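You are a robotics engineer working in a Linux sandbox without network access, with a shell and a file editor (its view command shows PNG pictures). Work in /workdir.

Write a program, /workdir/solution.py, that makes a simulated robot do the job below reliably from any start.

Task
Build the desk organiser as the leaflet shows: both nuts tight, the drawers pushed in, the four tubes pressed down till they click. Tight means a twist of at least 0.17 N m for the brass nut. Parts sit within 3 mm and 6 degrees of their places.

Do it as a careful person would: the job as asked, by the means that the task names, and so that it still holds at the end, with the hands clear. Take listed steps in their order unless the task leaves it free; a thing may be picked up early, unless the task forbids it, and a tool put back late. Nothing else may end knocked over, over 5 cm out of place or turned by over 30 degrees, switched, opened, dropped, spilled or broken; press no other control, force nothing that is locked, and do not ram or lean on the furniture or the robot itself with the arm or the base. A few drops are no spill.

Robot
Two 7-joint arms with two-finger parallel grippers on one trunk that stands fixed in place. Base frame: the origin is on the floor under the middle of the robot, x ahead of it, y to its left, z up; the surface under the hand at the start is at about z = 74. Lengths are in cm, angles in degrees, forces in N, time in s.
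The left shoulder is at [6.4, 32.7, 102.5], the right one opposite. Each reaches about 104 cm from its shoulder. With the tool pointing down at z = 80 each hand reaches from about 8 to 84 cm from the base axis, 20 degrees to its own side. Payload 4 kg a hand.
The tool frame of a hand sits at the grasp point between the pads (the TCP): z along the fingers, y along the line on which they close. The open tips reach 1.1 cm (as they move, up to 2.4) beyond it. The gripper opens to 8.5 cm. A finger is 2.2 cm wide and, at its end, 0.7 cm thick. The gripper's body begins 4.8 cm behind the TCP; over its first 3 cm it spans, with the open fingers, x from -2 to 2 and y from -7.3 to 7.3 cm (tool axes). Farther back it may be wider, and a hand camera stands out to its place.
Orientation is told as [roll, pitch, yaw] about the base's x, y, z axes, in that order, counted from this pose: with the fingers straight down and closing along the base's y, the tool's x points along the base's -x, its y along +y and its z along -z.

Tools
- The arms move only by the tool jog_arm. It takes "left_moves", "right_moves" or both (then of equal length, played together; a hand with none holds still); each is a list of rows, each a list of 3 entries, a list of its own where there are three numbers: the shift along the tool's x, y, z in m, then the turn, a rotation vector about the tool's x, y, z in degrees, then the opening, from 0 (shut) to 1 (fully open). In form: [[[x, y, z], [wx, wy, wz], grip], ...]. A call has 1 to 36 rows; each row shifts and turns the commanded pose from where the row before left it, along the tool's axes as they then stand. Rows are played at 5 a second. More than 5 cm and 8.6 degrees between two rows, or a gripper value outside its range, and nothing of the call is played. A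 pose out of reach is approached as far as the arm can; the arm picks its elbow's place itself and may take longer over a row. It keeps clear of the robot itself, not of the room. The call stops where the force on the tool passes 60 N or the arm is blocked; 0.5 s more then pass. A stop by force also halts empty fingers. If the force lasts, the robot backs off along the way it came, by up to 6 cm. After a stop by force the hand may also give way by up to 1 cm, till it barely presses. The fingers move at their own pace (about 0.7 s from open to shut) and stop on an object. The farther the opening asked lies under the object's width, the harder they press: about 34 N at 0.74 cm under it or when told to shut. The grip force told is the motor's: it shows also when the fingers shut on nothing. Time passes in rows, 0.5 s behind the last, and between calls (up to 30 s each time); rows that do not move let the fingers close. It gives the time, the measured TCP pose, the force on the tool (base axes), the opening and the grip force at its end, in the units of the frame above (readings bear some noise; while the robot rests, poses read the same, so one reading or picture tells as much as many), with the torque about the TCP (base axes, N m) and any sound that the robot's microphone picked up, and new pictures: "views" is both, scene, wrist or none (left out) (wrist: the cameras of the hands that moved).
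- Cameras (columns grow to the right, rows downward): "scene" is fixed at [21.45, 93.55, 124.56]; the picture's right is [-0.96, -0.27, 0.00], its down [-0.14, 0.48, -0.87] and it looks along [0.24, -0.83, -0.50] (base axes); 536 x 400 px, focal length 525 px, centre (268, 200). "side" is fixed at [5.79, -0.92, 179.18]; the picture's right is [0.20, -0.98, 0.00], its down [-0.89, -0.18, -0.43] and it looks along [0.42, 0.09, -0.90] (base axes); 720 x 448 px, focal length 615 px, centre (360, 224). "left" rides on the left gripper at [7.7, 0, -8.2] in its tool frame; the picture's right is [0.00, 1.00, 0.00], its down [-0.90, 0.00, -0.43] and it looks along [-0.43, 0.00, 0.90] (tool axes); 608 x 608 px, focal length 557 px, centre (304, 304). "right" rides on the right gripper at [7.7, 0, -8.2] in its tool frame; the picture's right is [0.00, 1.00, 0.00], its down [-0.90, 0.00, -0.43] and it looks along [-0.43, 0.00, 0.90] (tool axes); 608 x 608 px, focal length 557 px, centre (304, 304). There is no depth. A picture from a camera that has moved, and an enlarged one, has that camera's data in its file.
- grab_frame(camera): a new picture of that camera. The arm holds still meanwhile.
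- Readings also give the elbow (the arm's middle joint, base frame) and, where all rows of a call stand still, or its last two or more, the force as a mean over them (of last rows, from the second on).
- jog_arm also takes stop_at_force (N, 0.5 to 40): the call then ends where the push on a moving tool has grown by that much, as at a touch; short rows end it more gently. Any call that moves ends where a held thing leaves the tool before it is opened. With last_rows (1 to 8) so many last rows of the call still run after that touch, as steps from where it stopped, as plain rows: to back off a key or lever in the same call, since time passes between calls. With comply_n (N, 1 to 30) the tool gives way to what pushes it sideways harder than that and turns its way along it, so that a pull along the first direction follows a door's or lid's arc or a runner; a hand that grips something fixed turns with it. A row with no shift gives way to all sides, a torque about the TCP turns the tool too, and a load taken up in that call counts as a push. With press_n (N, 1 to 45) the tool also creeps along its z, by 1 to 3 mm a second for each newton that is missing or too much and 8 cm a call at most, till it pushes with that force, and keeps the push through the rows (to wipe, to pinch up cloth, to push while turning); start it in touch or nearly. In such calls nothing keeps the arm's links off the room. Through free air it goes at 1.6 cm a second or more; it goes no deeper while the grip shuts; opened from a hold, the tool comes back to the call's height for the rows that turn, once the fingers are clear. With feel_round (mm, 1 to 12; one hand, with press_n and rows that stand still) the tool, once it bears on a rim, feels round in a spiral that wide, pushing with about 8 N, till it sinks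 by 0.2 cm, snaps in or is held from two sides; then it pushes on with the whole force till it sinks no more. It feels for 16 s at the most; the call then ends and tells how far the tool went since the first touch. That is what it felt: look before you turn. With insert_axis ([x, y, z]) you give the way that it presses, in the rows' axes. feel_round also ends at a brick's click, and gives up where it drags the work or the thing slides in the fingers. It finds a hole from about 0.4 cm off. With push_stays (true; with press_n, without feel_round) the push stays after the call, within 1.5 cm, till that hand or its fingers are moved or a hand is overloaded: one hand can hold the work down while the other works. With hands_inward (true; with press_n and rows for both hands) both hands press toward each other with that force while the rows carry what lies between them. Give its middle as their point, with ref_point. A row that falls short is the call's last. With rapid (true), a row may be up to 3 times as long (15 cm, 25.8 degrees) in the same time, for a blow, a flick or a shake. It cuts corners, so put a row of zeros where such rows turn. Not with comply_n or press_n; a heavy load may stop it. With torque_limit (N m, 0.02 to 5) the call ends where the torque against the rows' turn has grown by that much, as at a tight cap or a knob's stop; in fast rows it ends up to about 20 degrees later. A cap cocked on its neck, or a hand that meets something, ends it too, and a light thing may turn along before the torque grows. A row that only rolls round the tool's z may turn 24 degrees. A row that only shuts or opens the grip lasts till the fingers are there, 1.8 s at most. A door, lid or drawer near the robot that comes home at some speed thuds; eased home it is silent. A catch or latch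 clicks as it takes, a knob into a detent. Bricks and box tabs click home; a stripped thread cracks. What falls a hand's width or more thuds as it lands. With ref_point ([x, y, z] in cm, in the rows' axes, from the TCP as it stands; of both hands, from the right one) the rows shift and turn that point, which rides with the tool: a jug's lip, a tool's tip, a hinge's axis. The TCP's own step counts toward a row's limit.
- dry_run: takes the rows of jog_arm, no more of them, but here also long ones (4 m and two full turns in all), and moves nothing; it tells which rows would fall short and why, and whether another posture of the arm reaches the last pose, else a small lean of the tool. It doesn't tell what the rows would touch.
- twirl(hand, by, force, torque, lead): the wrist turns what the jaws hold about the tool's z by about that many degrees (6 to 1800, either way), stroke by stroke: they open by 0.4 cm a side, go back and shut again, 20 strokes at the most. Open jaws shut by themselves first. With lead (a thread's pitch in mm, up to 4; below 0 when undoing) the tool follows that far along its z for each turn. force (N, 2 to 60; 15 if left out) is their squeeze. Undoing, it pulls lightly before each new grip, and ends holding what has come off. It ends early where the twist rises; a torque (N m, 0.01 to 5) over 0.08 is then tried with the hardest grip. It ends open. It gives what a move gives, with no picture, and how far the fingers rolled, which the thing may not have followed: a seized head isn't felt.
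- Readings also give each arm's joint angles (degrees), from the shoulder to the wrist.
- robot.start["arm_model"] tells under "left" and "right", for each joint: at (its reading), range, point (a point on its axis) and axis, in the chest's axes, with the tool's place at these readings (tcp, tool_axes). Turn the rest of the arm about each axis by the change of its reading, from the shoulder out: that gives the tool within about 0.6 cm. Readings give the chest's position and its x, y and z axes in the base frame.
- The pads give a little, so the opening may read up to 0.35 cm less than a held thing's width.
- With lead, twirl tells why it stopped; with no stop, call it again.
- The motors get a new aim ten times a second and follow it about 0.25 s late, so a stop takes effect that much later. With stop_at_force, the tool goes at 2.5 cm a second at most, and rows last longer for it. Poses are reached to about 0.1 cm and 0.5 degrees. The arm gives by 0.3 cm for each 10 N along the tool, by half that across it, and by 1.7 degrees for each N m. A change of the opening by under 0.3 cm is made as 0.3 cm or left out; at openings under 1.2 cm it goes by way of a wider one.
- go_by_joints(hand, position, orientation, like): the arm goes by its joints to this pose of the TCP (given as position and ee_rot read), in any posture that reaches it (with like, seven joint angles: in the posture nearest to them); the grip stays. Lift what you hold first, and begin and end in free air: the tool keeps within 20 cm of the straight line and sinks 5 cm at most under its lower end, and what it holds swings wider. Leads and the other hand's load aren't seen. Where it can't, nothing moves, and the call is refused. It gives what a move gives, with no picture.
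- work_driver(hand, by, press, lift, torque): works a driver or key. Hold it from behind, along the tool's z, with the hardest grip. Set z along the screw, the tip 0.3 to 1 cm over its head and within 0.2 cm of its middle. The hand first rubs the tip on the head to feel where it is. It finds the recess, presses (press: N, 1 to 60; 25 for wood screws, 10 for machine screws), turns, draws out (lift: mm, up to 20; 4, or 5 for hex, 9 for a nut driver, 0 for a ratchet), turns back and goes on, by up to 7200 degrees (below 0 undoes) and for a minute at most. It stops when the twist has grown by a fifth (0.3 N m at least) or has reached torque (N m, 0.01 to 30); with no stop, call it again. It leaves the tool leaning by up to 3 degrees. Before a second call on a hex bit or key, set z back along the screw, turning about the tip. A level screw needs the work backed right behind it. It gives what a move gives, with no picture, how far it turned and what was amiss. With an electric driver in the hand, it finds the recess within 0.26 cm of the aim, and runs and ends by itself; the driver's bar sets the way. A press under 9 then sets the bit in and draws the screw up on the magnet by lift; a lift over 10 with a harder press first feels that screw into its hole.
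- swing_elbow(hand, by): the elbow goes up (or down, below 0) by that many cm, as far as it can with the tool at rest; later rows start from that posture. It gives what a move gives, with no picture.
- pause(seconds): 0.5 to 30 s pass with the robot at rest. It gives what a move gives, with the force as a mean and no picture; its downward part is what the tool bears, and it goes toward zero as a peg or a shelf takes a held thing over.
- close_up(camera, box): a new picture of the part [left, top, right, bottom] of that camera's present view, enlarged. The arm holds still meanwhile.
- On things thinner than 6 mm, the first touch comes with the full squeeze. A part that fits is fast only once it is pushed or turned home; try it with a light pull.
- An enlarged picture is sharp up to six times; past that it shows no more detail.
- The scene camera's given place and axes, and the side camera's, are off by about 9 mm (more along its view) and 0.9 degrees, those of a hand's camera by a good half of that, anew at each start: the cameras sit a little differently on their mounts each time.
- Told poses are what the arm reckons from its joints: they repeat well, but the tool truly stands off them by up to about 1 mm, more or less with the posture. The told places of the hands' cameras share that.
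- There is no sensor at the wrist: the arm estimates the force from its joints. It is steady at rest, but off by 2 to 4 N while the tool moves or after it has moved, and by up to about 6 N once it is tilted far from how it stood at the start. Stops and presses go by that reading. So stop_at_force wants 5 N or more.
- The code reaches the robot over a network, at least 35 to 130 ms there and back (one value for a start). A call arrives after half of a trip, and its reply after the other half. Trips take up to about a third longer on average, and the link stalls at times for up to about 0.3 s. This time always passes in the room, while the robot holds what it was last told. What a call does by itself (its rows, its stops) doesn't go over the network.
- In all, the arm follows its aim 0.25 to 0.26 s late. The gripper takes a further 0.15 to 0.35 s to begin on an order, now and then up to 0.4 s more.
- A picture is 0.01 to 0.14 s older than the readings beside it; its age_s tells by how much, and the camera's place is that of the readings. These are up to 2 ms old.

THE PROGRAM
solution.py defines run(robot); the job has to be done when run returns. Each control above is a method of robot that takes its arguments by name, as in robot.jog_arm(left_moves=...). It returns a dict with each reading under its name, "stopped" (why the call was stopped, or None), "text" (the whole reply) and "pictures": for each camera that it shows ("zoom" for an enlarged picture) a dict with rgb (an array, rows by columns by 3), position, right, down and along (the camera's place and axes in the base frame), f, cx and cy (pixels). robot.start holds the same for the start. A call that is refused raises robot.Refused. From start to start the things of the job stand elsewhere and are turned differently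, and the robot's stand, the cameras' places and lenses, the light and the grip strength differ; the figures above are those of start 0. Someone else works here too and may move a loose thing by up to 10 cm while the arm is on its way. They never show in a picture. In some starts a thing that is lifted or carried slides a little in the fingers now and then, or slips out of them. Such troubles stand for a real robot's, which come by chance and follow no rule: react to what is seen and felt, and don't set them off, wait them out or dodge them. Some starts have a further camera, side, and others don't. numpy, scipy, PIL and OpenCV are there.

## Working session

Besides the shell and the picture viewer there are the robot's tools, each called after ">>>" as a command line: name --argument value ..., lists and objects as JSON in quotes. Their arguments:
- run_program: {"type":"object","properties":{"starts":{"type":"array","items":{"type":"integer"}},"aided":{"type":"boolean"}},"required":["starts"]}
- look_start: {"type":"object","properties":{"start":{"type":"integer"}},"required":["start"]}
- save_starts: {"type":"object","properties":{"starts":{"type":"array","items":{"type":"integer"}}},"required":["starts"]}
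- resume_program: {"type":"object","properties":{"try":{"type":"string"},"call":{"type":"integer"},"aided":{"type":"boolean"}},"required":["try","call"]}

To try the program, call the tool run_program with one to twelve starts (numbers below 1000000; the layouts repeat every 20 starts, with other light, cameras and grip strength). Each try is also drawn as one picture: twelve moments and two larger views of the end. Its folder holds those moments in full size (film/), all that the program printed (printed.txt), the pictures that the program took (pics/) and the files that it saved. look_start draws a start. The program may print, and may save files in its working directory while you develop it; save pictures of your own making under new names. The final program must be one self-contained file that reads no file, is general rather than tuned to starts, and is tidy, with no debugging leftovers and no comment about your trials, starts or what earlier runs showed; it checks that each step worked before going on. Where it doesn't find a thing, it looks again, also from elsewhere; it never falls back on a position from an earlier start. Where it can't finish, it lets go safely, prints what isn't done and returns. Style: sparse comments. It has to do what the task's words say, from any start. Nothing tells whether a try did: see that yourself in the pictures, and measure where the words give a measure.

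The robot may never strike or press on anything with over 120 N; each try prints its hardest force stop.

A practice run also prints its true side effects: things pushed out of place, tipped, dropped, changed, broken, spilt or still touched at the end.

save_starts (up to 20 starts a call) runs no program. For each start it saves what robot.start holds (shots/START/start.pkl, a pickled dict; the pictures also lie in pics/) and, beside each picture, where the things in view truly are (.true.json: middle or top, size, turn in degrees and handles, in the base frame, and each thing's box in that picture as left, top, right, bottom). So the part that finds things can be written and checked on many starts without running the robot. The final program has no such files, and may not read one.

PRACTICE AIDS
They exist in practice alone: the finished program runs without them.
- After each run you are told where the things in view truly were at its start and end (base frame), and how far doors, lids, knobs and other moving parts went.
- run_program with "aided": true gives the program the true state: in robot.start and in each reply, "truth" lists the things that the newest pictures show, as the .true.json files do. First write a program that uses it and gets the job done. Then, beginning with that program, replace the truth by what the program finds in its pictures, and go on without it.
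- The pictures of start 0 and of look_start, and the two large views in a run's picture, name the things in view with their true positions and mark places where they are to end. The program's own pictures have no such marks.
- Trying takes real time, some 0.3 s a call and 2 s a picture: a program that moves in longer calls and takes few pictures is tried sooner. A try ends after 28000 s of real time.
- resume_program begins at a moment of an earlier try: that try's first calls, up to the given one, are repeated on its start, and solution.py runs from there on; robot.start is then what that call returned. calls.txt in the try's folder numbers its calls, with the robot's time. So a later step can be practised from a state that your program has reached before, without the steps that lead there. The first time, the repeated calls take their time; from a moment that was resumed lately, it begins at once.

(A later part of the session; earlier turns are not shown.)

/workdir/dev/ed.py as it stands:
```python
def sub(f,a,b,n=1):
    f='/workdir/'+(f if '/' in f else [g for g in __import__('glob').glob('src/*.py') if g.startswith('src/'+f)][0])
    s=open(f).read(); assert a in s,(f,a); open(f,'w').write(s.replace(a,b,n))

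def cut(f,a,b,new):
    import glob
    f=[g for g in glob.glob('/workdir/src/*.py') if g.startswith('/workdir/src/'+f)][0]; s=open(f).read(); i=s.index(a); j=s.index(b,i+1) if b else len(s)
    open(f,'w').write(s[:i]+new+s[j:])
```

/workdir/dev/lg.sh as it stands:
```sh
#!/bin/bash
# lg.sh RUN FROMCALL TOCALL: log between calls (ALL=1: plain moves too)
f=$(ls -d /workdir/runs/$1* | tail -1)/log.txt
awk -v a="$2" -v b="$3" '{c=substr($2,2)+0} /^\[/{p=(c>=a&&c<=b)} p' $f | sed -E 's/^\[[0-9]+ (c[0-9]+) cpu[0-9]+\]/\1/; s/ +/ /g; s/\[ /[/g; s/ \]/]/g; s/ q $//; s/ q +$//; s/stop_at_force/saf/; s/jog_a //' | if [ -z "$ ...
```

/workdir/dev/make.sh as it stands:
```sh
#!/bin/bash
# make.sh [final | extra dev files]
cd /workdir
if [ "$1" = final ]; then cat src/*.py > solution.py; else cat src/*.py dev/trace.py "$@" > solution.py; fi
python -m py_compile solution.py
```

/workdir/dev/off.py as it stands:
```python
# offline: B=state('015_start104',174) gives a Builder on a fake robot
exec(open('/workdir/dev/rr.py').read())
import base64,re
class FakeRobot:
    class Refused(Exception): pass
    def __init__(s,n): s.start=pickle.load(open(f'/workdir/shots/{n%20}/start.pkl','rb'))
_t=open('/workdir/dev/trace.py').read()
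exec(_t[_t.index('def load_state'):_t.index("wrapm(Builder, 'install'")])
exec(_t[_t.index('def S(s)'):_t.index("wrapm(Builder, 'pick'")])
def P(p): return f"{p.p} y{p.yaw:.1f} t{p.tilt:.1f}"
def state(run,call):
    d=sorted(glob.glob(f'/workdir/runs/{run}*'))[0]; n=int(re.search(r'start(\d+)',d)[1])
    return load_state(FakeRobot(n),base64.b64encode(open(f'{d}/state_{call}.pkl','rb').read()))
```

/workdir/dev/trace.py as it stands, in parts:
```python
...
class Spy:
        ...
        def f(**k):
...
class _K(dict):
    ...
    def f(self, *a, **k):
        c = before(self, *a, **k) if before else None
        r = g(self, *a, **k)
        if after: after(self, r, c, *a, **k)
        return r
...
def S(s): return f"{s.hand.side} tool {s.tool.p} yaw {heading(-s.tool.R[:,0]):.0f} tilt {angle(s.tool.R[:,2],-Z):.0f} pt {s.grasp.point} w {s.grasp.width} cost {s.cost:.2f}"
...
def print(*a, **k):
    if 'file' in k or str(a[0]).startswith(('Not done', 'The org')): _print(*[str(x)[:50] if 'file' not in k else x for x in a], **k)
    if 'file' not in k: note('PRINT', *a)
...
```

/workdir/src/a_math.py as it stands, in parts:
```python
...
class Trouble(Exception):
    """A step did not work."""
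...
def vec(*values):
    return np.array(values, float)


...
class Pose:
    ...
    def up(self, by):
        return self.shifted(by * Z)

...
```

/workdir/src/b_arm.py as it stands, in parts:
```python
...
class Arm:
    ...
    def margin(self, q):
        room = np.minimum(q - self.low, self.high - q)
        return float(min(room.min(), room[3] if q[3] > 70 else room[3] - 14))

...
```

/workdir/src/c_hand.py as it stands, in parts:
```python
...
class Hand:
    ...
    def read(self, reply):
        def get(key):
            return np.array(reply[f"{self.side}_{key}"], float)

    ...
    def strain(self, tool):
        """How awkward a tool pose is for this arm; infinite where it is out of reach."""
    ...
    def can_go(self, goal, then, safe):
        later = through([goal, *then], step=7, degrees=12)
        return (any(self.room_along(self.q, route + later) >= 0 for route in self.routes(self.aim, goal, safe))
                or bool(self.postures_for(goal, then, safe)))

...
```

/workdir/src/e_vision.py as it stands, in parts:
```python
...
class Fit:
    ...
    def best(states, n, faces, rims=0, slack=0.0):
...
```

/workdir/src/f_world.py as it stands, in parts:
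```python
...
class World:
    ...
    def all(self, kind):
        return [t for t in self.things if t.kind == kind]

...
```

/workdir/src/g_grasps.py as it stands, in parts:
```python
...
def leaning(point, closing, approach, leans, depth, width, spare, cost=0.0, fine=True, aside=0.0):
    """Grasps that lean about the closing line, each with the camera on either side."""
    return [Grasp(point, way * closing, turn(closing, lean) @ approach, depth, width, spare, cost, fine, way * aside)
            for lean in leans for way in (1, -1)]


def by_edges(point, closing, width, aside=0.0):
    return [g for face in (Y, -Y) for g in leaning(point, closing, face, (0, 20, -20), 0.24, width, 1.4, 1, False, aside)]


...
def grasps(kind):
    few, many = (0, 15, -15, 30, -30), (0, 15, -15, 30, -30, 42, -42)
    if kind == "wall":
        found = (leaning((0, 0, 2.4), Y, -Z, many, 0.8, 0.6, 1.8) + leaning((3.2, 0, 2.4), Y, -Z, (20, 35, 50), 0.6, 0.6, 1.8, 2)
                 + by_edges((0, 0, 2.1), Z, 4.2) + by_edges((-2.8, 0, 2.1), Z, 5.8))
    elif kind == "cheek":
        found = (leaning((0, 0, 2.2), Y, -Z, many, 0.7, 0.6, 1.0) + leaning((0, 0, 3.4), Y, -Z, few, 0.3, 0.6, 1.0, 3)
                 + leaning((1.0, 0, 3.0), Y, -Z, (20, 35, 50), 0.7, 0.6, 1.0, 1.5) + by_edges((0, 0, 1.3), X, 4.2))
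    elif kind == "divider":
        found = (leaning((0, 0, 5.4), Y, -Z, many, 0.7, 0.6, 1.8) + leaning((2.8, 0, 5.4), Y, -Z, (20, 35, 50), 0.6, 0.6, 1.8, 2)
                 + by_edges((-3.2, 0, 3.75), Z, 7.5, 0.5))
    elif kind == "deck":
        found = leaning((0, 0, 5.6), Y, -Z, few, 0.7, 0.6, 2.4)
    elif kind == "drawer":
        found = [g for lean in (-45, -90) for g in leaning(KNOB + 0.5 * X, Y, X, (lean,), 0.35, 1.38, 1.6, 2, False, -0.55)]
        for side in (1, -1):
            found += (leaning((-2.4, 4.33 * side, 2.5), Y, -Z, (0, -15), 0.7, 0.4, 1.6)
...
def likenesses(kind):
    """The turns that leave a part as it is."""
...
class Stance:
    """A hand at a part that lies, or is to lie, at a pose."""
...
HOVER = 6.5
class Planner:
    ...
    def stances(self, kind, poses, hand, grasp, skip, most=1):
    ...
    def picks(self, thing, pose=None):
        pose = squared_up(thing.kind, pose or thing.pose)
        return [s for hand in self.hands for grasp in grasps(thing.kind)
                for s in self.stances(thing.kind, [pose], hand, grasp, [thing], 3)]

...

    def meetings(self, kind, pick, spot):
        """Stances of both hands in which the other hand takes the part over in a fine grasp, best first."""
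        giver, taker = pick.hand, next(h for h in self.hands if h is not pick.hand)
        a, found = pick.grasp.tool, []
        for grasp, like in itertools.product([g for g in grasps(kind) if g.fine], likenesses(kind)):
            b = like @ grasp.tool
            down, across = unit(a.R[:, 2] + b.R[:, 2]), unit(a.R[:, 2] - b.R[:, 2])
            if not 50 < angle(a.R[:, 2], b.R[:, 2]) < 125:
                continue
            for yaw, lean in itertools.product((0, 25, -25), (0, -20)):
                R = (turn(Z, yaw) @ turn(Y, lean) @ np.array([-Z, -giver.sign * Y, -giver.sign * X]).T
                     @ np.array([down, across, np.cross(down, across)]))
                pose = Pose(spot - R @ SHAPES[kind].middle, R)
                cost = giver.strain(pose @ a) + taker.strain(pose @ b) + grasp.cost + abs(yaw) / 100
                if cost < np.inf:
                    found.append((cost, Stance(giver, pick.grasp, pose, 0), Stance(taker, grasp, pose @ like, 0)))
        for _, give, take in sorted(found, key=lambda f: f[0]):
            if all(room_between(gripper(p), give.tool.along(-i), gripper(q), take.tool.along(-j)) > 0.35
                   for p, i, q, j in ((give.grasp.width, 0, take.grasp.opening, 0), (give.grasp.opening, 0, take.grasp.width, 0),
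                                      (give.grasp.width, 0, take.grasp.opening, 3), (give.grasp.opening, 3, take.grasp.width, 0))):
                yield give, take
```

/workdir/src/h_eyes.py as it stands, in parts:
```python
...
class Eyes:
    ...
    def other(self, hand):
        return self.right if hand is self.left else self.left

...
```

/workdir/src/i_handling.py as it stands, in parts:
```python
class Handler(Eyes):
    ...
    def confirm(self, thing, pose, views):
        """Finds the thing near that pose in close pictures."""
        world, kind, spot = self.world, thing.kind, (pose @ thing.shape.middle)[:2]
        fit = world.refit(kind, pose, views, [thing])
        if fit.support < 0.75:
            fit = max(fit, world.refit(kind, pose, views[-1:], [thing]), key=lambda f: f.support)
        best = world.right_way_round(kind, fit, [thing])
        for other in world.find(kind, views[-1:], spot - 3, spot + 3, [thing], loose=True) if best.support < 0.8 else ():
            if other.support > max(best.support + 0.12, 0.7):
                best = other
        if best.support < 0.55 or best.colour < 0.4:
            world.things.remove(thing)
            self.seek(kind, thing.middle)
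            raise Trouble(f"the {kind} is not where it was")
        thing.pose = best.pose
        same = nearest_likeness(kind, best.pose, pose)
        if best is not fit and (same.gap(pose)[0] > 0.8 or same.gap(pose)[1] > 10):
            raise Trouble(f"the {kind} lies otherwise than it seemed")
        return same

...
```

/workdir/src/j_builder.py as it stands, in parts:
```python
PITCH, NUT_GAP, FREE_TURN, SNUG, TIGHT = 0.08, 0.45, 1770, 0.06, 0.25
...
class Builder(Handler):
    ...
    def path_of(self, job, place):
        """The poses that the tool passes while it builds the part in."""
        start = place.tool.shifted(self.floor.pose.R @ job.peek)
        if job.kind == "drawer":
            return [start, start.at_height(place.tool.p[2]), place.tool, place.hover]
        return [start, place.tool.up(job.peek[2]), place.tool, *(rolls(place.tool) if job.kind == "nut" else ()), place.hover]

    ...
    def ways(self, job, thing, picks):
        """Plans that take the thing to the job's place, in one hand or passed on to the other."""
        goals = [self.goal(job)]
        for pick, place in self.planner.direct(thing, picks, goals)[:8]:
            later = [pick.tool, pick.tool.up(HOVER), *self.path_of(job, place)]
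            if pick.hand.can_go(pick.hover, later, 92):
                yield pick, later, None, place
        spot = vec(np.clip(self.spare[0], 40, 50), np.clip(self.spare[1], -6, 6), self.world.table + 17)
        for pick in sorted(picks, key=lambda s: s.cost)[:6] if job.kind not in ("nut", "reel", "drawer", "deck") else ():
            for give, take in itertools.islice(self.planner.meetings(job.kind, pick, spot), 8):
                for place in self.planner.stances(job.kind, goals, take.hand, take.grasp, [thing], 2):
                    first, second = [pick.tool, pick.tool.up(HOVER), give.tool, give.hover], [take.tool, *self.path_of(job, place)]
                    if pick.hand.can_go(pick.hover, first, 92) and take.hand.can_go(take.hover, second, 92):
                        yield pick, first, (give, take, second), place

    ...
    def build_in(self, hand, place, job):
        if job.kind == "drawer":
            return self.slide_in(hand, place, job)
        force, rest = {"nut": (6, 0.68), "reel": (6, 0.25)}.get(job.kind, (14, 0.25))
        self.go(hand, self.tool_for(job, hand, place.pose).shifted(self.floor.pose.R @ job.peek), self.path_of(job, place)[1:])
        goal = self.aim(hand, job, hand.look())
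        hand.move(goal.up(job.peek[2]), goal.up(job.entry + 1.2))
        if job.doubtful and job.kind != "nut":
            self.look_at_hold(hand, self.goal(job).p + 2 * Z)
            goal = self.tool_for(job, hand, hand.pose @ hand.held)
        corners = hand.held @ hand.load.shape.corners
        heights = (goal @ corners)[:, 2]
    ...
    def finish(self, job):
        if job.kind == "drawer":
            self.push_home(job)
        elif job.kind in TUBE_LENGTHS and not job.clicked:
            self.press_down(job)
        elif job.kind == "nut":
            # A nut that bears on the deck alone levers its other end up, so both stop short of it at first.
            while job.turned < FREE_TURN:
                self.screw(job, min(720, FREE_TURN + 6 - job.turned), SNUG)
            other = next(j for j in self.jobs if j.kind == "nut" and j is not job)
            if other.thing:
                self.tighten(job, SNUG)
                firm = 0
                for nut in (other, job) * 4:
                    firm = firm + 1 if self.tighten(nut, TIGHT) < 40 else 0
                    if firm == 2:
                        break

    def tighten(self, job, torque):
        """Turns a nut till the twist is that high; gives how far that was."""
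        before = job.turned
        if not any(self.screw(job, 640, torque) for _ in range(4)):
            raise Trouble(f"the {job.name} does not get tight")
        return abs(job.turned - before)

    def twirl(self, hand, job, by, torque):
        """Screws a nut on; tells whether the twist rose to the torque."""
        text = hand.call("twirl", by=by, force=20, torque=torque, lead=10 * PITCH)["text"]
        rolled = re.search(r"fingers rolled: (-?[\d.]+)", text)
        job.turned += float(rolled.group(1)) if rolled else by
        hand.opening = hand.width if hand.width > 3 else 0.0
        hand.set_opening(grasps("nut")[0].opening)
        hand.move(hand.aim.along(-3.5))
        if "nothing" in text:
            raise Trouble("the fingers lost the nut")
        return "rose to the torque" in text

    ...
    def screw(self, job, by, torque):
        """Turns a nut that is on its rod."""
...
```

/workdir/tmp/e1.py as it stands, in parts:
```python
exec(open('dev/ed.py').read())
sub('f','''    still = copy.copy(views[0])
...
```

```bash
cd /workdir && W=210 dev/lg.sh 021_start122 516 545 | grep -vE "FIT [0-9]+ fit cheek.*c0\.[0-8]"; echo; W=210 dev/lg.sh 021_start125 502 517
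```

```text
c517 PLACE left tool [65.98 -4.61 84.28] yaw 1 tilt 15 pt [0. 0. 2.2] w 0.6 cost 1.65
c520 FIT 225 held cheek [95] [66.52 -4.55 83.13] y0.7 t0.2 q0.76 s0.83 c0.87 n102 d[0.02 0. -0.01 0.1 -0.22 -0.04]
c520 in tool [-0.04 -0. 1.73] [-0.05 0.19 0.06] [0.83, 0.82, 0.81, 0.74, 0.8]
c520 FIT 226 base organiser [95] [66.33 0.98 74.04] y0.7 t0.0 q0.93 s0.94 c0.96 n550 d[-0.02 -0.02 -0.01 0.01 -0. 0.03]
c520 goal [65.91 -4.62 84.3]
c523 ! l 8 {'saf': 14} [65.89 -4.65 84.57] [0.2 -15.2 0.8] F [-6.3 -0.2 8.] w 0.6 33.0
c524 WIGGLE 0.15 0.27
c526 ! l 2 {'saf': 14} [65.9 -4.64 84.57] [0.1 -15.2 0.8] F [-3.2 0.8 10.4] w 0.6 33.0
c527 WIGGLE 0.25 0.27
c529 ! l 2 {'saf': 14} [65.89 -4.63 84.57] [-0.2 -15.3 0.5] F [-1.6 -3.2 7.6] w 0.6 33.0
c530 WIGGLE 0.35 0.27
c532 ! l 2 {'saf': 14} [65.9 -4.63 84.57] [-0.2 -15.3 0.6] F [-3.1 -0.1 8.4] w 0.6 32.2
c533 PRINT outer cheek: the cheek does not go into its place
c534 ! pause l 0 {'seconds': 0.5} [65.89 -4.62 84.57] [-0.2 -15.3 0.5] F [-1.4 -1.3 2.5] w 0.6 32.8 q [26 58 -25 55 35 60 126] 
c535 ! pause r 0 {'seconds': 0.5} [26.06 -56.02 106.21] [-0.3 0.1 60.6] F [0.5 0.1 -0.5] w 3.96 0.1 q [-11 -2 38 105 1 76 -71] 
c536 PLACE left tool [65.96 -4.63 84.27] yaw 1 tilt 15 pt [0. 0. 2.2] w 0.6 cost 1.65
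c539 FIT 227 held cheek [96] [66.4 -4.66 83.15] y0.9 t0.1 q0.83 s0.89 c0.87 n102 d[0.04 -0.01 0.01 -0.12 -0.49 -0.07]
c539 in tool [-0.05 -0.01 1.72] [0.08 -0.09 0.08] [0.89, 0.84, 0.84, 0.91, 0.8]
c539 FIT 228 base organiser [96] [66.31 0.99 74.04] y0.6 t0.0 q0.93 s0.93 c0.96 n564 d[-0.02 0.01 -0. -0.01 -0.01 -0.05]
c539 goal [65.87 -4.61 84.29]
c544 FIT 229 base organiser [97] [66.45 1.06 74.08] y0.6 t0.0 q0.93 s0.94 c0.96 n510 d[0.14 0.07 0.04 0. 0. 0.01]
c544 FIT 230 SLID cheek [97] [66.37 -4.66 82.13] y0.9 t0.6 q0.92 s0.94 c0.96 n196 d[-0.01 0. -0.3 0. 0.42 0.]
c544 in tool [0.02 -0. 2.01] [0.07 0.33 0.07] [0.7, 0.94, 0.66, 0.62, 0.73]

c503 PLACE left tool [65.54 -4.73 84.16] yaw 2 tilt 15 pt [0. 0. 2.2] w 0.6 cost 1.65
c506 FIT 195 held cheek [94] [66.04 -4.66 83.] y-178.0 t0.7 q0.90 s0.94 c0.91 n97 d[0.02 -0.02 -0.04 -0.31 -0.74 0.13]
c506 in tool [-0. 0. 1.72] [-0.23 0.74 -0.03] [0.94, 0.82, 0.82, 0.84, 0.85]
c506 FIT 196 base organiser [94] [65.79 0.86 73.85] y1.9 t0.1 q0.87 s0.88 c0.97 n578 d[-0.01 -0.04 -0.08 0.08 -0. -0.02]
c506 goal [65.5 -4.77 84.1]
c509 ! l 8 {'saf': 14} [65.55 -4.81 84.94] [0.2 -15.9 1.8] F [-0.8 0.2 3.7] w 0.6 31.9 q ['stopped in row 8 (left hand): FORCE']
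c509 WIGGLE 0.15 0.47
c511 ! l 4 {'saf': 14} [65.62 -4.88 84.94] [-0.1 -16.4 2.3] F [-3.1 0.8 15.3] w 0.6 31.7
c512 WIGGLE 0.25 0.47
c514 ! l 4 {'saf': 14} [65.42 -4.8 84.16] [-0.1 -15.8 1.8] F [-1.6 -1.1 6.1] w 0.6 32.1
c517 FIT 197 base organiser [95] [65.81 0.83 73.88] y1.9 t0.1 q0.94 s0.94 c0.95 n846 d[0.02 -0.02 0.02 -0.04 -0.02 0.03]
c517 FIT 198 fit cheek [95] [65.98 -4.77 80.26] y2.1 t0.1 q0.92 s0.94 c0.94 n162 d[-0.01 0.01 -0.01 0.04 0.08 0.13]
c517 off outer cheek [-0.01 0.01 -0.01] [0.04 0.08 0.13]
c517 === JOB divider
c517 PICK divider left tool [65.25 21.88 82.3] yaw -3 tilt 15 pt [0. 0. 5.4] w 0.6 cost 0.26
```

```bash
cd /workdir && python - <<'E'
exec(open('dev/ed.py').read())
sub('g','''                 + leaning((1.0, 0, 3.0), Y, -Z, (20, 35, 50), 0.7, 0.6, 1.0, 1.5) + by_edges((0, 0, 1.3), X, 4.2))''',
'''                 + leaning((1.0, 0, 3.0), Y, -Z, (20, 35, 50), 0.7, 0.6, 1.0, 1.5)
                 + leaning((1.3, 0, 3.6), Y, -Z, (8, 18, 30), 0.3, 0.6, 1.0, 6) + by_edges((0, 0, 1.3), X, 4.2))''')
sub('g','''    def meetings(self, kind, pick, spot):
        """Stances of both hands in which the other hand takes the part over in a fine grasp, best first."""
        giver, taker = pick.hand, next(h for h in self.hands if h is not pick.hand)
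        a, found = pick.grasp.tool, []
        for grasp, like in itertools.product([g for g in grasps(kind) if g.fine], likenesses(kind)):
            b = like @ grasp.tool
''','''    def meetings(self, kind, pick, places, spot):
        """Stances of both hands in which the other hand takes the part over for one of the places, best first."""
        giver, a, found = pick.hand, pick.grasp.tool, []
        for place, like in itertools.product([p for p in places if p.hand is not giver], likenesses(kind)):
            taker, grasp, b = place.hand, place.grasp, like @ place.grasp.tool
''')
sub('g','''                cost = giver.strain(pose @ a) + taker.strain(pose @ b) + grasp.cost + abs(yaw) / 100
                if cost < np.inf:
                    found.append((cost, Stance(giver, pick.grasp, pose, 0), Stance(taker, grasp, pose @ like, 0)))
        for _, give, take in sorted(found, key=lambda f: f[0]):
''','''                cost = giver.strain(pose @ a) + taker.strain(pose @ b) + place.cost + abs(yaw) / 100
                if cost < np.inf:
                    found.append((cost, Stance(giver, pick.grasp, pose, 0), Stance(taker, grasp, pose @ like, 0), place))
        for _, give, take, place in sorted(found, key=lambda f: f[0]):
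''')
sub('g','''                yield give, take
''','''                yield give, take, place
''')
cut('j','''        spot = vec(np.clip(self.spare[0], 40, 50)''','''    def aim''','''        if job.kind in ("nut", "reel", "drawer", "deck"):
            return
        spot = vec(np.clip(self.spare[0], 40, 50), np.clip(self.spare[1], -6, 6), self.world.table + 17)
        places = [s for hand in self.hands for grasp in grasps(job.kind) if grasp.fine
                  for s in self.planner.stances(job.kind, goals, hand, grasp, [thing], 2)]
        for pick in sorted(picks, key=lambda s: s.cost)[:6]:
            for give, take, place in itertools.islice(self.planner.meetings(job.kind, pick, places, spot), 16):
                first, second = [pick.tool, pick.tool.up(HOVER), give.tool, give.hover], [take.tool, *self.path_of(job, place)]
                if pick.hand.can_go(pick.hover, first, 92) and take.hand.can_go(take.hover, second, 92):
                    yield pick, first, (give, take, second), place

''')
cut('j','''            if other.thing:
                self.tighten(job, SNUG)''','''    def twirl''','''            for nut, torque in ((job, SNUG), (other, TIGHT), (job, TIGHT), (other, TIGHT)) if other.thing else ():
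                # A weak grip slips before the full twist; the lesser ones still leave a margin.
                if not any(self.screw(nut, 640, share * torque) for share in (1, 1, 0.9, 0.82)):
                    raise Trouble(f"the {nut.name} does not get tight")

''')
sub('i','''            if other.support > max(best.support + 0.12, 0.7):''','''            if other.support > max(best.support + 0.12, 0.7) and other.count > 0.6 * best.count / len(best.views):''')
sub('j','''.get(job.kind, (14, 0.25))''','''.get(job.kind, (14, 0.36))''')
E
cat tmp/t1.py; cat > tmp/t4.py <<'E'
exec(open('dev/off.py').read())
def plan(run,call,name,n=2):
    B=state(run,call); job=[j for j in B.jobs if j.name==name][0]; t0=time.time()
    for t in [t for t in B.world.all(job.kind) if not t.seat]:
        for pick,later,meet,place in itertools.islice(B.ways(job,t,B.planner.picks(t)),n):
            print(run,name,S(pick),'\n    ',meet and (S(meet[0]),S(meet[1])),'\n    ->',S(place),round(time.time()-t0,1))
plan('021_start138',482,'inner cheek',1)
plan('021_start120',400,'yellow tube',1)
plan('021_start125',370,'yellow tube',1)
E
python tmp/t4.py
```

```text
exec(open('dev/off.py').read())
def plan(run,call,name):
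    B=state(run,call); job=next(j for j in B.jobs if j.name==name)
    for t in B.world.all(job.kind):
        if t.seat: continue
        t0=time.process_time(); picks=B.planner.picks(t); print(run,name,P(t.pose),len(picks))
        for s in sorted(picks,key=lambda s:s.cost)[:6]: print('   ',S(s))
        for pick,later,meeting,place in itertools.islice(B.ways(job,t,picks),2): print('  WAY',S(pick),'->',S(place),bool(meeting))
        print('  cpu',time.process_time()-t0)
if __name__=='__main__':
    plan('019_start109',173,'right nut')
    import os
    print(sorted(os.listdir('runs/019_start108'))[:20])
021_start138 inner cheek left tool [53.04 27.86 80.94] yaw -3 tilt 18 pt [1.3 0.  3.6] w 0.6 cost 6.39 
     None 
    -> left tool [64.51 -6.87 86.02] yaw -0 tilt 18 pt [1.3 0.  3.6] w 0.6 cost 8.23 1.7
021_start138 inner cheek left tool [53.28 32.36 80.94] yaw -3 tilt 18 pt [1.3 0.  3.6] w 0.6 cost 6.38 
     None 
    -> left tool [64.51 -6.87 86.02] yaw -0 tilt 18 pt [1.3 0.  3.6] w 0.6 cost 8.23 2.9
021_start120 yellow tube right tool [ 54.87 -34.66  76.79] yaw -31 tilt 0 pt [0.  0.  1.3] w 2.95 cost 0.07 
     ('right tool [40.42  4.19 91.46] yaw -72 tilt 33 pt [0.  0.  1.3] w 2.95 cost 0.00', 'left tool [39.67  8.05 92.98] yaw -52 tilt 33 pt [0.  0.  4.2] w 2.95 cost 0.00') 
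    -> left tool [54.33 19.11 85.79] yaw 60 tilt 28 pt [0.  0.  4.2] w 2.95 cost 1.12 2.4
021_start125 yellow tube right tool [ 55.18 -43.5   76.87] yaw -3 tilt 0 pt [0.  0.  1.3] w 2.95 cost 0.00 
     ('right tool [50.39 -0.62 91.42] yaw -47 tilt 33 pt [0.  0.  1.3] w 2.95 cost 0.00', 'left tool [48.09  2.56 92.95] yaw -27 tilt 33 pt [0.  0.  4.2] w 2.95 cost 0.00') 
    -> left tool [63.31  9.02 85.85] yaw 62 tilt 28 pt [0.  0.  4.2] w 2.95 cost 1.13 1.8
```

```bash
cd /workdir && dev/make.sh
```

```text
(no output)
```

>>> run_program --starts '[158,157,146,144,127,130,132,133]'

```text
start 158: the program ran to its end; ended at 1353 s after 574 calls; force stops 0; side effects: none; picture: runs/022_start158/film.png
truly, at the start (base frame, cm): organiser floor middle [65.7, -4.0, 77.6], turned -90.0 degrees; handled deck middle [50.0, -4.0, 77.9], turned -90.0 degrees; side wall middle [66.7, 31.7, 77.4], turned -93.0 degrees; side wall middle [66.5, 27.2, 77.4], turned -93.0 degrees; side wall middle [66.3, 22.7, 77.4], turned -93.0 degrees; little drawer middle [52.1, -27.7, 77.2], turned 174.0 degrees; little drawer middle [55.0, -39.3, 77.2], turned -89.0 degrees; forked cheek middle [55.2, 32.3, 77.1], turned -93.0 degrees; forked cheek middle [55.0, 27.8, 77.1], turned -93.0 degrees; tape reel middle [53.5, 18.9, 76.9], turned -93.0 degrees; note divider middle [65.9, 16.2, 78.6], turned -93.0 degrees; brass nut middle [48.6, 34.0, 76.0], turned -69.0 degrees; brass nut middle [47.4, 25.7, 76.0], turned 87.0 degrees; pencil tube middle [69.6, -35.7, 79.4], turned 91.0 degrees; pencil tube middle [69.4, -24.5, 79.4], turned 91.0 degrees; pencil tube middle [61.9, -49.2, 75.5], turned -5.0 degrees
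truly, at the end (base frame, cm): organiser floor middle [65.7, -4.0, 77.6], turned -90.0 degrees; handled deck middle [66.5, -4.0, 83.4], turned -90.0 degrees; side wall middle [66.5, 6.0, 77.4], turned -90.0 degrees; side wall middle [66.5, -4.0, 77.4], turned -90.0 degrees; side wall middle [66.6, -14.0, 77.4], turned -90.0 degrees; little drawer middle [65.4, 1.0, 77.2], turned -90.0 degrees; little drawer middle [65.4, -9.1, 77.2], turned -90.0 degrees; forked cheek middle [66.5, -9.6, 82.2], turned -90.0 degrees; forked cheek middle [66.5, -6.8, 82.2], turned -90.0 degrees; tape reel middle [66.6, -8.2, 83.5], turned -90.0 degrees; note divider middle [66.5, -12.2, 83.7], turned -90.0 degrees; brass nut middle [68.5, -15.9, 81.1], turned -45.0 degrees; brass nut middle [68.5, 7.9, 81.1], turned 43.0 degrees; pencil tube middle [69.2, 3.7, 84.5], turned 137.0 degrees; pencil tube middle [69.2, -1.0, 84.5], turned 121.0 degrees; pencil tube middle [63.8, 3.7, 83.0], turned 135.0 degrees
The organiser is built.

start 157: the program ran to its end; ended at 875 s after 380 calls; force stops 0; side effects: none; picture: runs/022_start157/film.png
truly, at the start (base frame, cm): organiser floor middle [50.7, -4.0, 77.6], turned -90.0 degrees; handled deck middle [35.0, -4.0, 77.9], turned -90.0 degrees; side wall middle [53.6, 32.0, 77.4], turned -95.0 degrees; side wall middle [53.2, 27.5, 77.4], turned -95.0 degrees; side wall middle [52.9, 23.1, 77.4], turned -95.0 degrees; little drawer middle [39.3, -26.4, 77.2], turned -90.0 degrees; little drawer middle [35.1, -39.2, 77.2], turned 131.0 degrees; forked cheek middle [42.1, 32.9, 77.1], turned -95.0 degrees; forked cheek middle [41.8, 28.5, 77.1], turned -95.0 degrees; tape reel middle [40.0, 19.6, 76.9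], turned -95.0 degrees; note divider middle [52.3, 16.6, 78.6], turned -95.0 degrees; brass nut middle [43.5, 39.2, 74.7], turned 177.0 degrees; brass nut middle [34.3, 30.7, 76.0], turned 58.0 degrees; pencil tube middle [54.0, -35.3, 79.4], turned 90.0 degrees; pencil tube middle [54.0, -24.1, 79.4], turned 90.0 degrees; pencil tube middle [56.0, -47.7, 75.5], turned -155.0 degrees
truly, at the end (base frame, cm): organiser floor middle [50.8, -4.0, 77.6], turned -90.0 degrees; handled deck middle [51.7, -4.0, 83.4], turned -90.0 degrees; side wall middle [51.7, 6.0, 77.4], turned -90.0 degrees; side wall middle [51.7, -4.0, 77.4], turned -90.0 degrees; side wall middle [51.6, -14.0, 77.4], turned -90.0 degrees; little drawer middle [39.3, -26.4, 77.2], turned -90.0 degrees; little drawer middle [35.1, -39.2, 77.2], turned 131.0 degrees; forked cheek middle [42.1, 32.9, 77.1], turned -95.0 degrees; forked cheek middle [41.8, 28.5, 77.1], turned -95.0 degrees; tape reel middle [40.0, 19.6, 76.9], turned -95.0 degrees; note divider middle [52.3, 16.6, 78.6], turned -95.0 degrees; brass nut middle [43.5, 39.2, 74.7], turned 177.0 degrees; brass nut middle [53.6, 7.9, 81.2], turned 82.0 degrees; pencil tube middle [54.0, -35.3, 79.4], turned 90.0 degrees; pencil tube middle [54.0, -24.1, 79.4], turned 90.0 degrees; pencil tube middle [56.0, -47.7, 75.5], turned -155.0 degrees
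Not done: right nut, left drawer, right drawer, gr

start 146: the program ran to its end; ended at 627 s after 322 calls; force stops 0; side effects: none; picture: runs/022_start146/film.png
truly, at the start (base frame, cm): organiser floor middle [51.4, -8.5, 77.6], turned -97.0 degrees; handled deck middle [34.9, -7.5, 77.9], turned -90.0 degrees; side wall middle [51.5, 28.0, 77.4], turned -90.0 degrees; side wall middle [51.5, 23.5, 77.4], turned -90.0 degrees; side wall middle [51.5, 19.0, 77.4], turned -90.0 degrees; little drawer middle [42.2, -31.8, 77.2], turned 100.0 degrees; little drawer middle [37.2, -47.5, 77.2], turned 19.0 degrees; forked cheek middle [40.0, 28.0, 77.1], turned -90.0 degrees; forked cheek middle [40.0, 23.5, 77.1], turned -90.0 degrees; tape reel middle [39.0, 14.5, 76.9], turned -90.0 degrees; note divider middle [51.5, 12.5, 78.6], turned -90.0 degrees; brass nut middle [35.1, 30.1, 76.0], turned 9.0 degrees; brass nut middle [50.4, 32.2, 75.3], turned -179.0 degrees; pencil tube middle [54.0, -40.3, 79.4], turned 90.0 degrees; pencil tube middle [54.0, -29.1, 79.4], turned 90.0 degrees; pencil tube middle [52.7, -52.8, 75.5], turned 89.0 degrees
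truly, at the end (base frame, cm): organiser floor middle [51.5, -8.6, 77.6], turned -97.0 degrees; handled deck middle [34.9, -7.5, 77.9], turned -90.0 degrees; side wall middle [51.4, 28.0, 77.4], turned -90.0 degrees; side wall middle [51.4, -9.0, 75.6], turned 130.0 degrees; side wall middle [51.2, -18.6, 77.4], turned -97.0 degrees; little drawer middle [42.2, -31.8, 77.2], turned 100.0 degrees; little drawer middle [37.2, -47.5, 77.2], turned 19.0 degrees; forked cheek middle [40.0, 28.0, 77.1], turned -90.0 degrees; forked cheek middle [40.0, 23.5, 77.1], turned -90.0 degrees; tape reel middle [39.0, 14.5, 76.9], turned -90.0 degrees; note divider middle [51.5, 12.5, 78.6], turned -90.0 degrees; brass nut middle [35.1, 30.1, 76.0], turned 9.0 degrees; brass nut middle [50.4, 32.2, 75.3], turned -179.0 degrees; pencil tube middle [54.0, -40.3, 79.4], turned 90.0 degrees; pencil tube middle [54.0, -29.1, 79.4], turned 90.0 degrees; pencil tube middle [52.7, -52.8, 75.5], turned 89.0 degrees
Not done: middle wall, left wall, deck, left nut,

start 144: the program ran to its end; ended at 1353 s after 570 calls; force stops 0; side effects: none; picture: runs/022_start144/film.png
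truly, at the start (base frame, cm): organiser floor middle [55.3, 12.4, 77.6], turned -94.0 degrees; handled deck middle [40.0, 11.0, 77.9], turned -90.0 degrees; side wall middle [57.8, 48.3, 77.4], turned -89.0 degrees; side wall middle [57.9, 43.8, 77.4], turned -89.0 degrees; side wall middle [58.0, 39.3, 77.4], turned -89.0 degrees; little drawer middle [44.3, -11.4, 77.2], turned -90.0 degrees; little drawer middle [46.1, -30.1, 77.1], turned 26.0 degrees; forked cheek middle [46.3, 48.1, 77.1], turned -89.0 degrees; forked cheek middle [46.4, 43.6, 77.1], turned -89.0 degrees; tape reel middle [45.6, 34.5, 76.9], turned -89.0 degrees; note divider middle [58.1, 32.8, 78.6], turned -89.0 degrees; brass nut middle [40.2, 48.1, 76.0], turned 108.0 degrees; brass nut middle [39.0, 40.9, 76.0], turned 91.0 degrees; pencil tube middle [59.0, -20.3, 79.4], turned 90.0 degrees; pencil tube middle [59.0, -9.1, 79.4], turned 90.0 degrees; pencil tube middle [59.0, -14.7, 77.9], turned 90.0 degrees
truly, at the end (base frame, cm): organiser floor middle [55.4, 12.5, 77.6], turned -94.0 degrees; handled deck middle [56.3, 12.4, 83.4], turned -94.0 degrees; side wall middle [57.0, 22.4, 77.4], turned -94.0 degrees; side wall middle [56.3, 12.4, 77.4], turned -94.0 degrees; side wall middle [55.6, 2.4, 77.4], turned -94.0 degrees; little drawer middle [55.5, 17.6, 77.2], turned -94.0 degrees; little drawer middle [54.8, 7.6, 77.2], turned -94.0 degrees; forked cheek middle [56.0, 6.8, 82.2], turned -94.0 degrees; forked cheek middle [56.1, 9.6, 82.2], turned -94.0 degrees; tape reel middle [56.0, 8.2, 83.5], turned -94.0 degrees; note divider middle [55.8, 4.2, 83.7], turned -93.0 degrees; brass nut middle [57.5, 0.4, 81.1], turned 132.0 degrees; brass nut middle [59.1, 24.1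, 81.1], turned -74.0 degrees; pencil tube middle [59.5, 19.9, 84.5], turned 86.0 degrees; pencil tube middle [59.2, 15.2, 84.5], turned 132.0 degrees; pencil tube middle [54.1, 20.3, 83.0], turned 101.0 degrees
The organiser is built.

start 127: the program ran to its end; ended at 1546 s after 623 calls; force stops 0; side effects: none; picture: runs/022_start127/film.png
truly, at the start (base frame, cm): organiser floor middle [59.9, -2.4, 77.6], turned -90.0 degrees; handled deck middle [45.8, -2.6, 77.9], turned -93.0 degrees; side wall middle [64.3, 32.8, 77.4], turned -90.0 degrees; side wall middle [64.3, 28.3, 77.4], turned -90.0 degrees; side wall middle [64.3, 23.8, 77.4], turned -90.0 degrees; little drawer middle [49.3, -26.4, 77.2], turned -90.0 degrees; little drawer middle [47.1, -39.8, 77.2], turned -15.0 degrees; forked cheek middle [52.8, 32.8, 77.1], turned -90.0 degrees; forked cheek middle [52.8, 28.3, 77.1], turned -90.0 degrees; tape reel middle [51.8, 19.3, 76.9], turned -90.0 degrees; note divider middle [64.3, 17.3, 78.6], turned -90.0 degrees; brass nut middle [54.1, 23.9, 76.0], turned 84.0 degrees; brass nut middle [45.1, 27.9, 76.0], turned -170.0 degrees; pencil tube middle [79.3, -37.7, 75.5], turned -74.0 degrees; pencil tube middle [64.0, -24.1, 79.4], turned 90.0 degrees; pencil tube middle [53.2, -49.6, 75.5], turned -19.0 degrees
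truly, at the end (base frame, cm): organiser floor middle [59.6, -2.5, 77.6], turned -90.0 degrees; handled deck middle [60.5, -2.5, 83.4], turned -89.0 degrees; side wall middle [60.4, 7.5, 77.4], turned -89.0 degrees; side wall middle [60.5, -2.5, 77.4], turned -90.0 degrees; side wall middle [60.6, -12.5, 77.4], turned -90.0 degrees; little drawer middle [59.3, 2.6, 77.2], turned -90.0 degrees; little drawer middle [59.4, -7.6, 77.2], turned -90.0 degrees; forked cheek middle [60.5, -8.1, 82.2], turned -89.0 degrees; forked cheek middle [60.5, -5.3, 82.2], turned -89.0 degrees; tape reel middle [60.6, -6.8, 83.5], turned -90.0 degrees; note divider middle [60.5, -10.7, 83.7], turned -89.0 degrees; brass nut middle [62.4, 9.4, 81.1], turned -6.0 degrees; brass nut middle [62.6, -14.4, 81.1], turned -154.0 degrees; pencil tube middle [63.1, 5.2, 84.5], turned 119.0 degrees; pencil tube middle [63.1, 0.5, 84.5], turned 121.0 degrees; pencil tube middle [57.7, 5.1, 83.0], turned 138.0 degrees
The organiser is built.

start 130: the program ran to its end; ended at 1357 s after 565 calls; force stops 0; side effects: none; picture: runs/022_start130/film.png
truly, at the start (base frame, cm): organiser floor middle [45.1, -8.8, 77.6], turned -89.0 degrees; handled deck middle [29.5, -8.5, 77.9], turned -90.0 degrees; side wall middle [47.3, 26.8, 77.4], turned -91.0 degrees; side wall middle [47.3, 22.3, 77.4], turned -91.0 degrees; side wall middle [47.2, 17.8, 77.4], turned -91.0 degrees; little drawer middle [32.3, -30.8, 77.2], turned -180.0 degrees; little drawer middle [30.3, -42.4, 77.2], turned 88.0 degrees; forked cheek middle [35.8, 26.9, 77.1], turned -91.0 degrees; forked cheek middle [35.8, 22.4, 77.1], turned -91.0 degrees; tape reel middle [34.7, 13.4, 76.9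], turned -91.0 degrees; note divider middle [47.2, 11.3, 78.6], turned -91.0 degrees; brass nut middle [28.8, 28.8, 76.0], turned -74.0 degrees; brass nut middle [28.2, 19.9, 76.0], turned 89.0 degrees; pencil tube middle [49.0, -40.3, 79.4], turned 90.0 degrees; pencil tube middle [49.0, -29.1, 79.4], turned 90.0 degrees; pencil tube middle [38.8, -53.3, 75.5], turned 180.0 degrees
truly, at the end (base frame, cm): organiser floor middle [45.1, -8.7, 77.6], turned -89.0 degrees; handled deck middle [46.0, -8.7, 83.4], turned -89.0 degrees; side wall middle [45.8, 1.3, 77.4], turned -89.0 degrees; side wall middle [46.0, -8.7, 77.4], turned -89.0 degrees; side wall middle [46.2, -18.7, 77.4], turned -89.0 degrees; little drawer middle [44.7, -3.7, 77.2], turned -89.0 degrees; little drawer middle [44.9, -13.6, 77.2], turned -89.0 degrees; forked cheek middle [46.1, -14.2, 82.2], turned -89.0 degrees; forked cheek middle [46.1, -11.4, 82.2], turned -89.0 degrees; tape reel middle [46.1, -12.9, 83.5], turned -89.0 degrees; note divider middle [46.2, -16.9, 83.7], turned -89.0 degrees; brass nut middle [48.2, -20.6, 81.1], turned -30.0 degrees; brass nut middle [47.7, 3.2, 81.1], turned 44.0 degrees; pencil tube middle [48.5, -0.9, 84.5], turned 61.0 degrees; pencil tube middle [48.6, -5.6, 84.5], turned 121.0 degrees; pencil tube middle [43.1, -1.0, 83.0], turned 25.0 degrees
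The organiser is built.

start 132: the program ran to its end; ended at 1596 s after 604 calls; force stops 0; side effects: none; picture: runs/022_start132/film.png
truly, at the start (base frame, cm): organiser floor middle [60.6, 11.0, 77.6], turned -90.0 degrees; handled deck middle [45.0, 11.0, 77.9], turned -90.0 degrees; side wall middle [63.6, 48.3, 77.4], turned -88.0 degrees; side wall middle [63.8, 43.8, 77.4], turned -88.0 degrees; side wall middle [64.0, 39.3, 77.4], turned -88.0 degrees; little drawer middle [49.3, -11.4, 77.2], turned -90.0 degrees; little drawer middle [47.2, -25.5, 77.2], turned 20.0 degrees; forked cheek middle [52.1, 47.9, 77.1], turned -88.0 degrees; forked cheek middle [52.3, 43.4, 77.1], turned -88.0 degrees; tape reel middle [51.6, 34.4, 76.9], turned -88.0 degrees; note divider middle [64.2, 32.8, 78.6], turned -88.0 degrees; brass nut middle [44.7, 46.6, 76.0], turned 92.0 degrees; brass nut middle [53.5, 39.4, 76.0], turned 89.0 degrees; pencil tube middle [64.0, -20.3, 79.4], turned 90.0 degrees; pencil tube middle [64.0, -9.1, 79.4], turned 90.0 degrees; pencil tube middle [60.4, -33.8, 75.5], turned 156.0 degrees
truly, at the end (base frame, cm): organiser floor middle [60.7, 11.0, 77.6], turned -90.0 degrees; handled deck middle [45.0, 11.0, 77.9], turned -90.0 degrees; side wall middle [61.5, 21.1, 77.4], turned -90.0 degrees; side wall middle [61.5, 1.0, 77.4], turned -90.0 degrees; side wall middle [64.5, 25.5, 75.3], turned -90.0 degrees; little drawer middle [49.3, -11.4, 77.2], turned -90.0 degrees; little drawer middle [47.2, -25.5, 77.2], turned 20.0 degrees; forked cheek middle [52.2, 47.9, 77.1], turned -88.0 degrees; forked cheek middle [52.3, 43.4, 77.1], turned -88.0 degrees; tape reel middle [51.6, 34.4, 76.9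], turned -88.0 degrees; note divider middle [64.2, 32.8, 78.6], turned -88.0 degrees; brass nut middle [44.7, 46.6, 76.0], turned 92.0 degrees; brass nut middle [53.5, 39.4, 76.0], turned 89.0 degrees; pencil tube middle [64.0, -20.3, 79.4], turned 90.0 degrees; pencil tube middle [64.0, -9.1, 79.4], turned 90.0 degrees; pencil tube middle [60.4, -33.8, 75.5], turned 156.0 degrees
Not done: middle wall, deck, left nut, right nut,

start 133: the program ran to its end; ended at 1786 s after 743 calls; force stops 0; side effects: none; picture: runs/022_start133/film.png
truly, at the start (base frame, cm): organiser floor middle [45.7, -9.0, 77.6], turned -90.0 degrees; handled deck middle [30.0, -9.0, 77.9], turned -90.0 degrees; side wall middle [46.3, 27.2, 77.4], turned -88.0 degrees; side wall middle [46.5, 22.8, 77.4], turned -88.0 degrees; side wall middle [46.6, 18.3, 77.4], turned -88.0 degrees; little drawer middle [32.9, -32.3, 77.2], turned -89.0 degrees; little drawer middle [36.7, -44.1, 77.2], turned 84.0 degrees; forked cheek middle [34.8, 26.9, 77.1], turned -88.0 degrees; forked cheek middle [35.0, 22.4, 77.1], turned -88.0 degrees; tape reel middle [34.2, 13.4, 76.9], turned -88.0 degrees; note divider middle [46.8, 11.8, 78.6], turned -88.0 degrees; brass nut middle [27.4, 25.7, 76.0], turned 92.0 degrees; brass nut middle [27.5, 19.7, 76.0], turned 92.0 degrees; pencil tube middle [55.1, -46.9, 75.5], turned -16.0 degrees; pencil tube middle [47.6, -29.8, 79.4], turned 91.0 degrees; pencil tube middle [47.7, -35.4, 77.9], turned 91.0 degrees
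truly, at the end (base frame, cm): organiser floor middle [45.8, -8.9, 77.6], turned -90.0 degrees; handled deck middle [46.6, -8.9, 83.4], turned -90.0 degrees; side wall middle [46.6, 1.1, 77.4], turned -90.0 degrees; side wall middle [46.6, -8.9, 77.4], turned -90.0 degrees; side wall middle [46.6, -18.9, 77.4], turned -90.0 degrees; little drawer middle [45.5, -3.9, 77.2], turned -90.0 degrees; little drawer middle [45.5, -14.0, 77.2], turned -90.0 degrees; forked cheek middle [46.6, -14.5, 82.2], turned -90.0 degrees; forked cheek middle [46.7, -11.7, 82.2], turned -90.0 degrees; tape reel middle [46.7, -13.1, 83.5], turned -90.0 degrees; note divider middle [46.6, -17.1, 83.7], turned -90.0 degrees; brass nut middle [48.6, -20.8, 81.1], turned 123.0 degrees; brass nut middle [48.6, 3.0, 81.1], turned 49.0 degrees; pencil tube middle [49.4, -1.2, 84.5], turned 8.0 degrees; pencil tube middle [49.3, -5.9, 84.5], turned 121.0 degrees; pencil tube middle [44.0, -1.2, 83.0], turned 13.0 degrees
The organiser is built.
```

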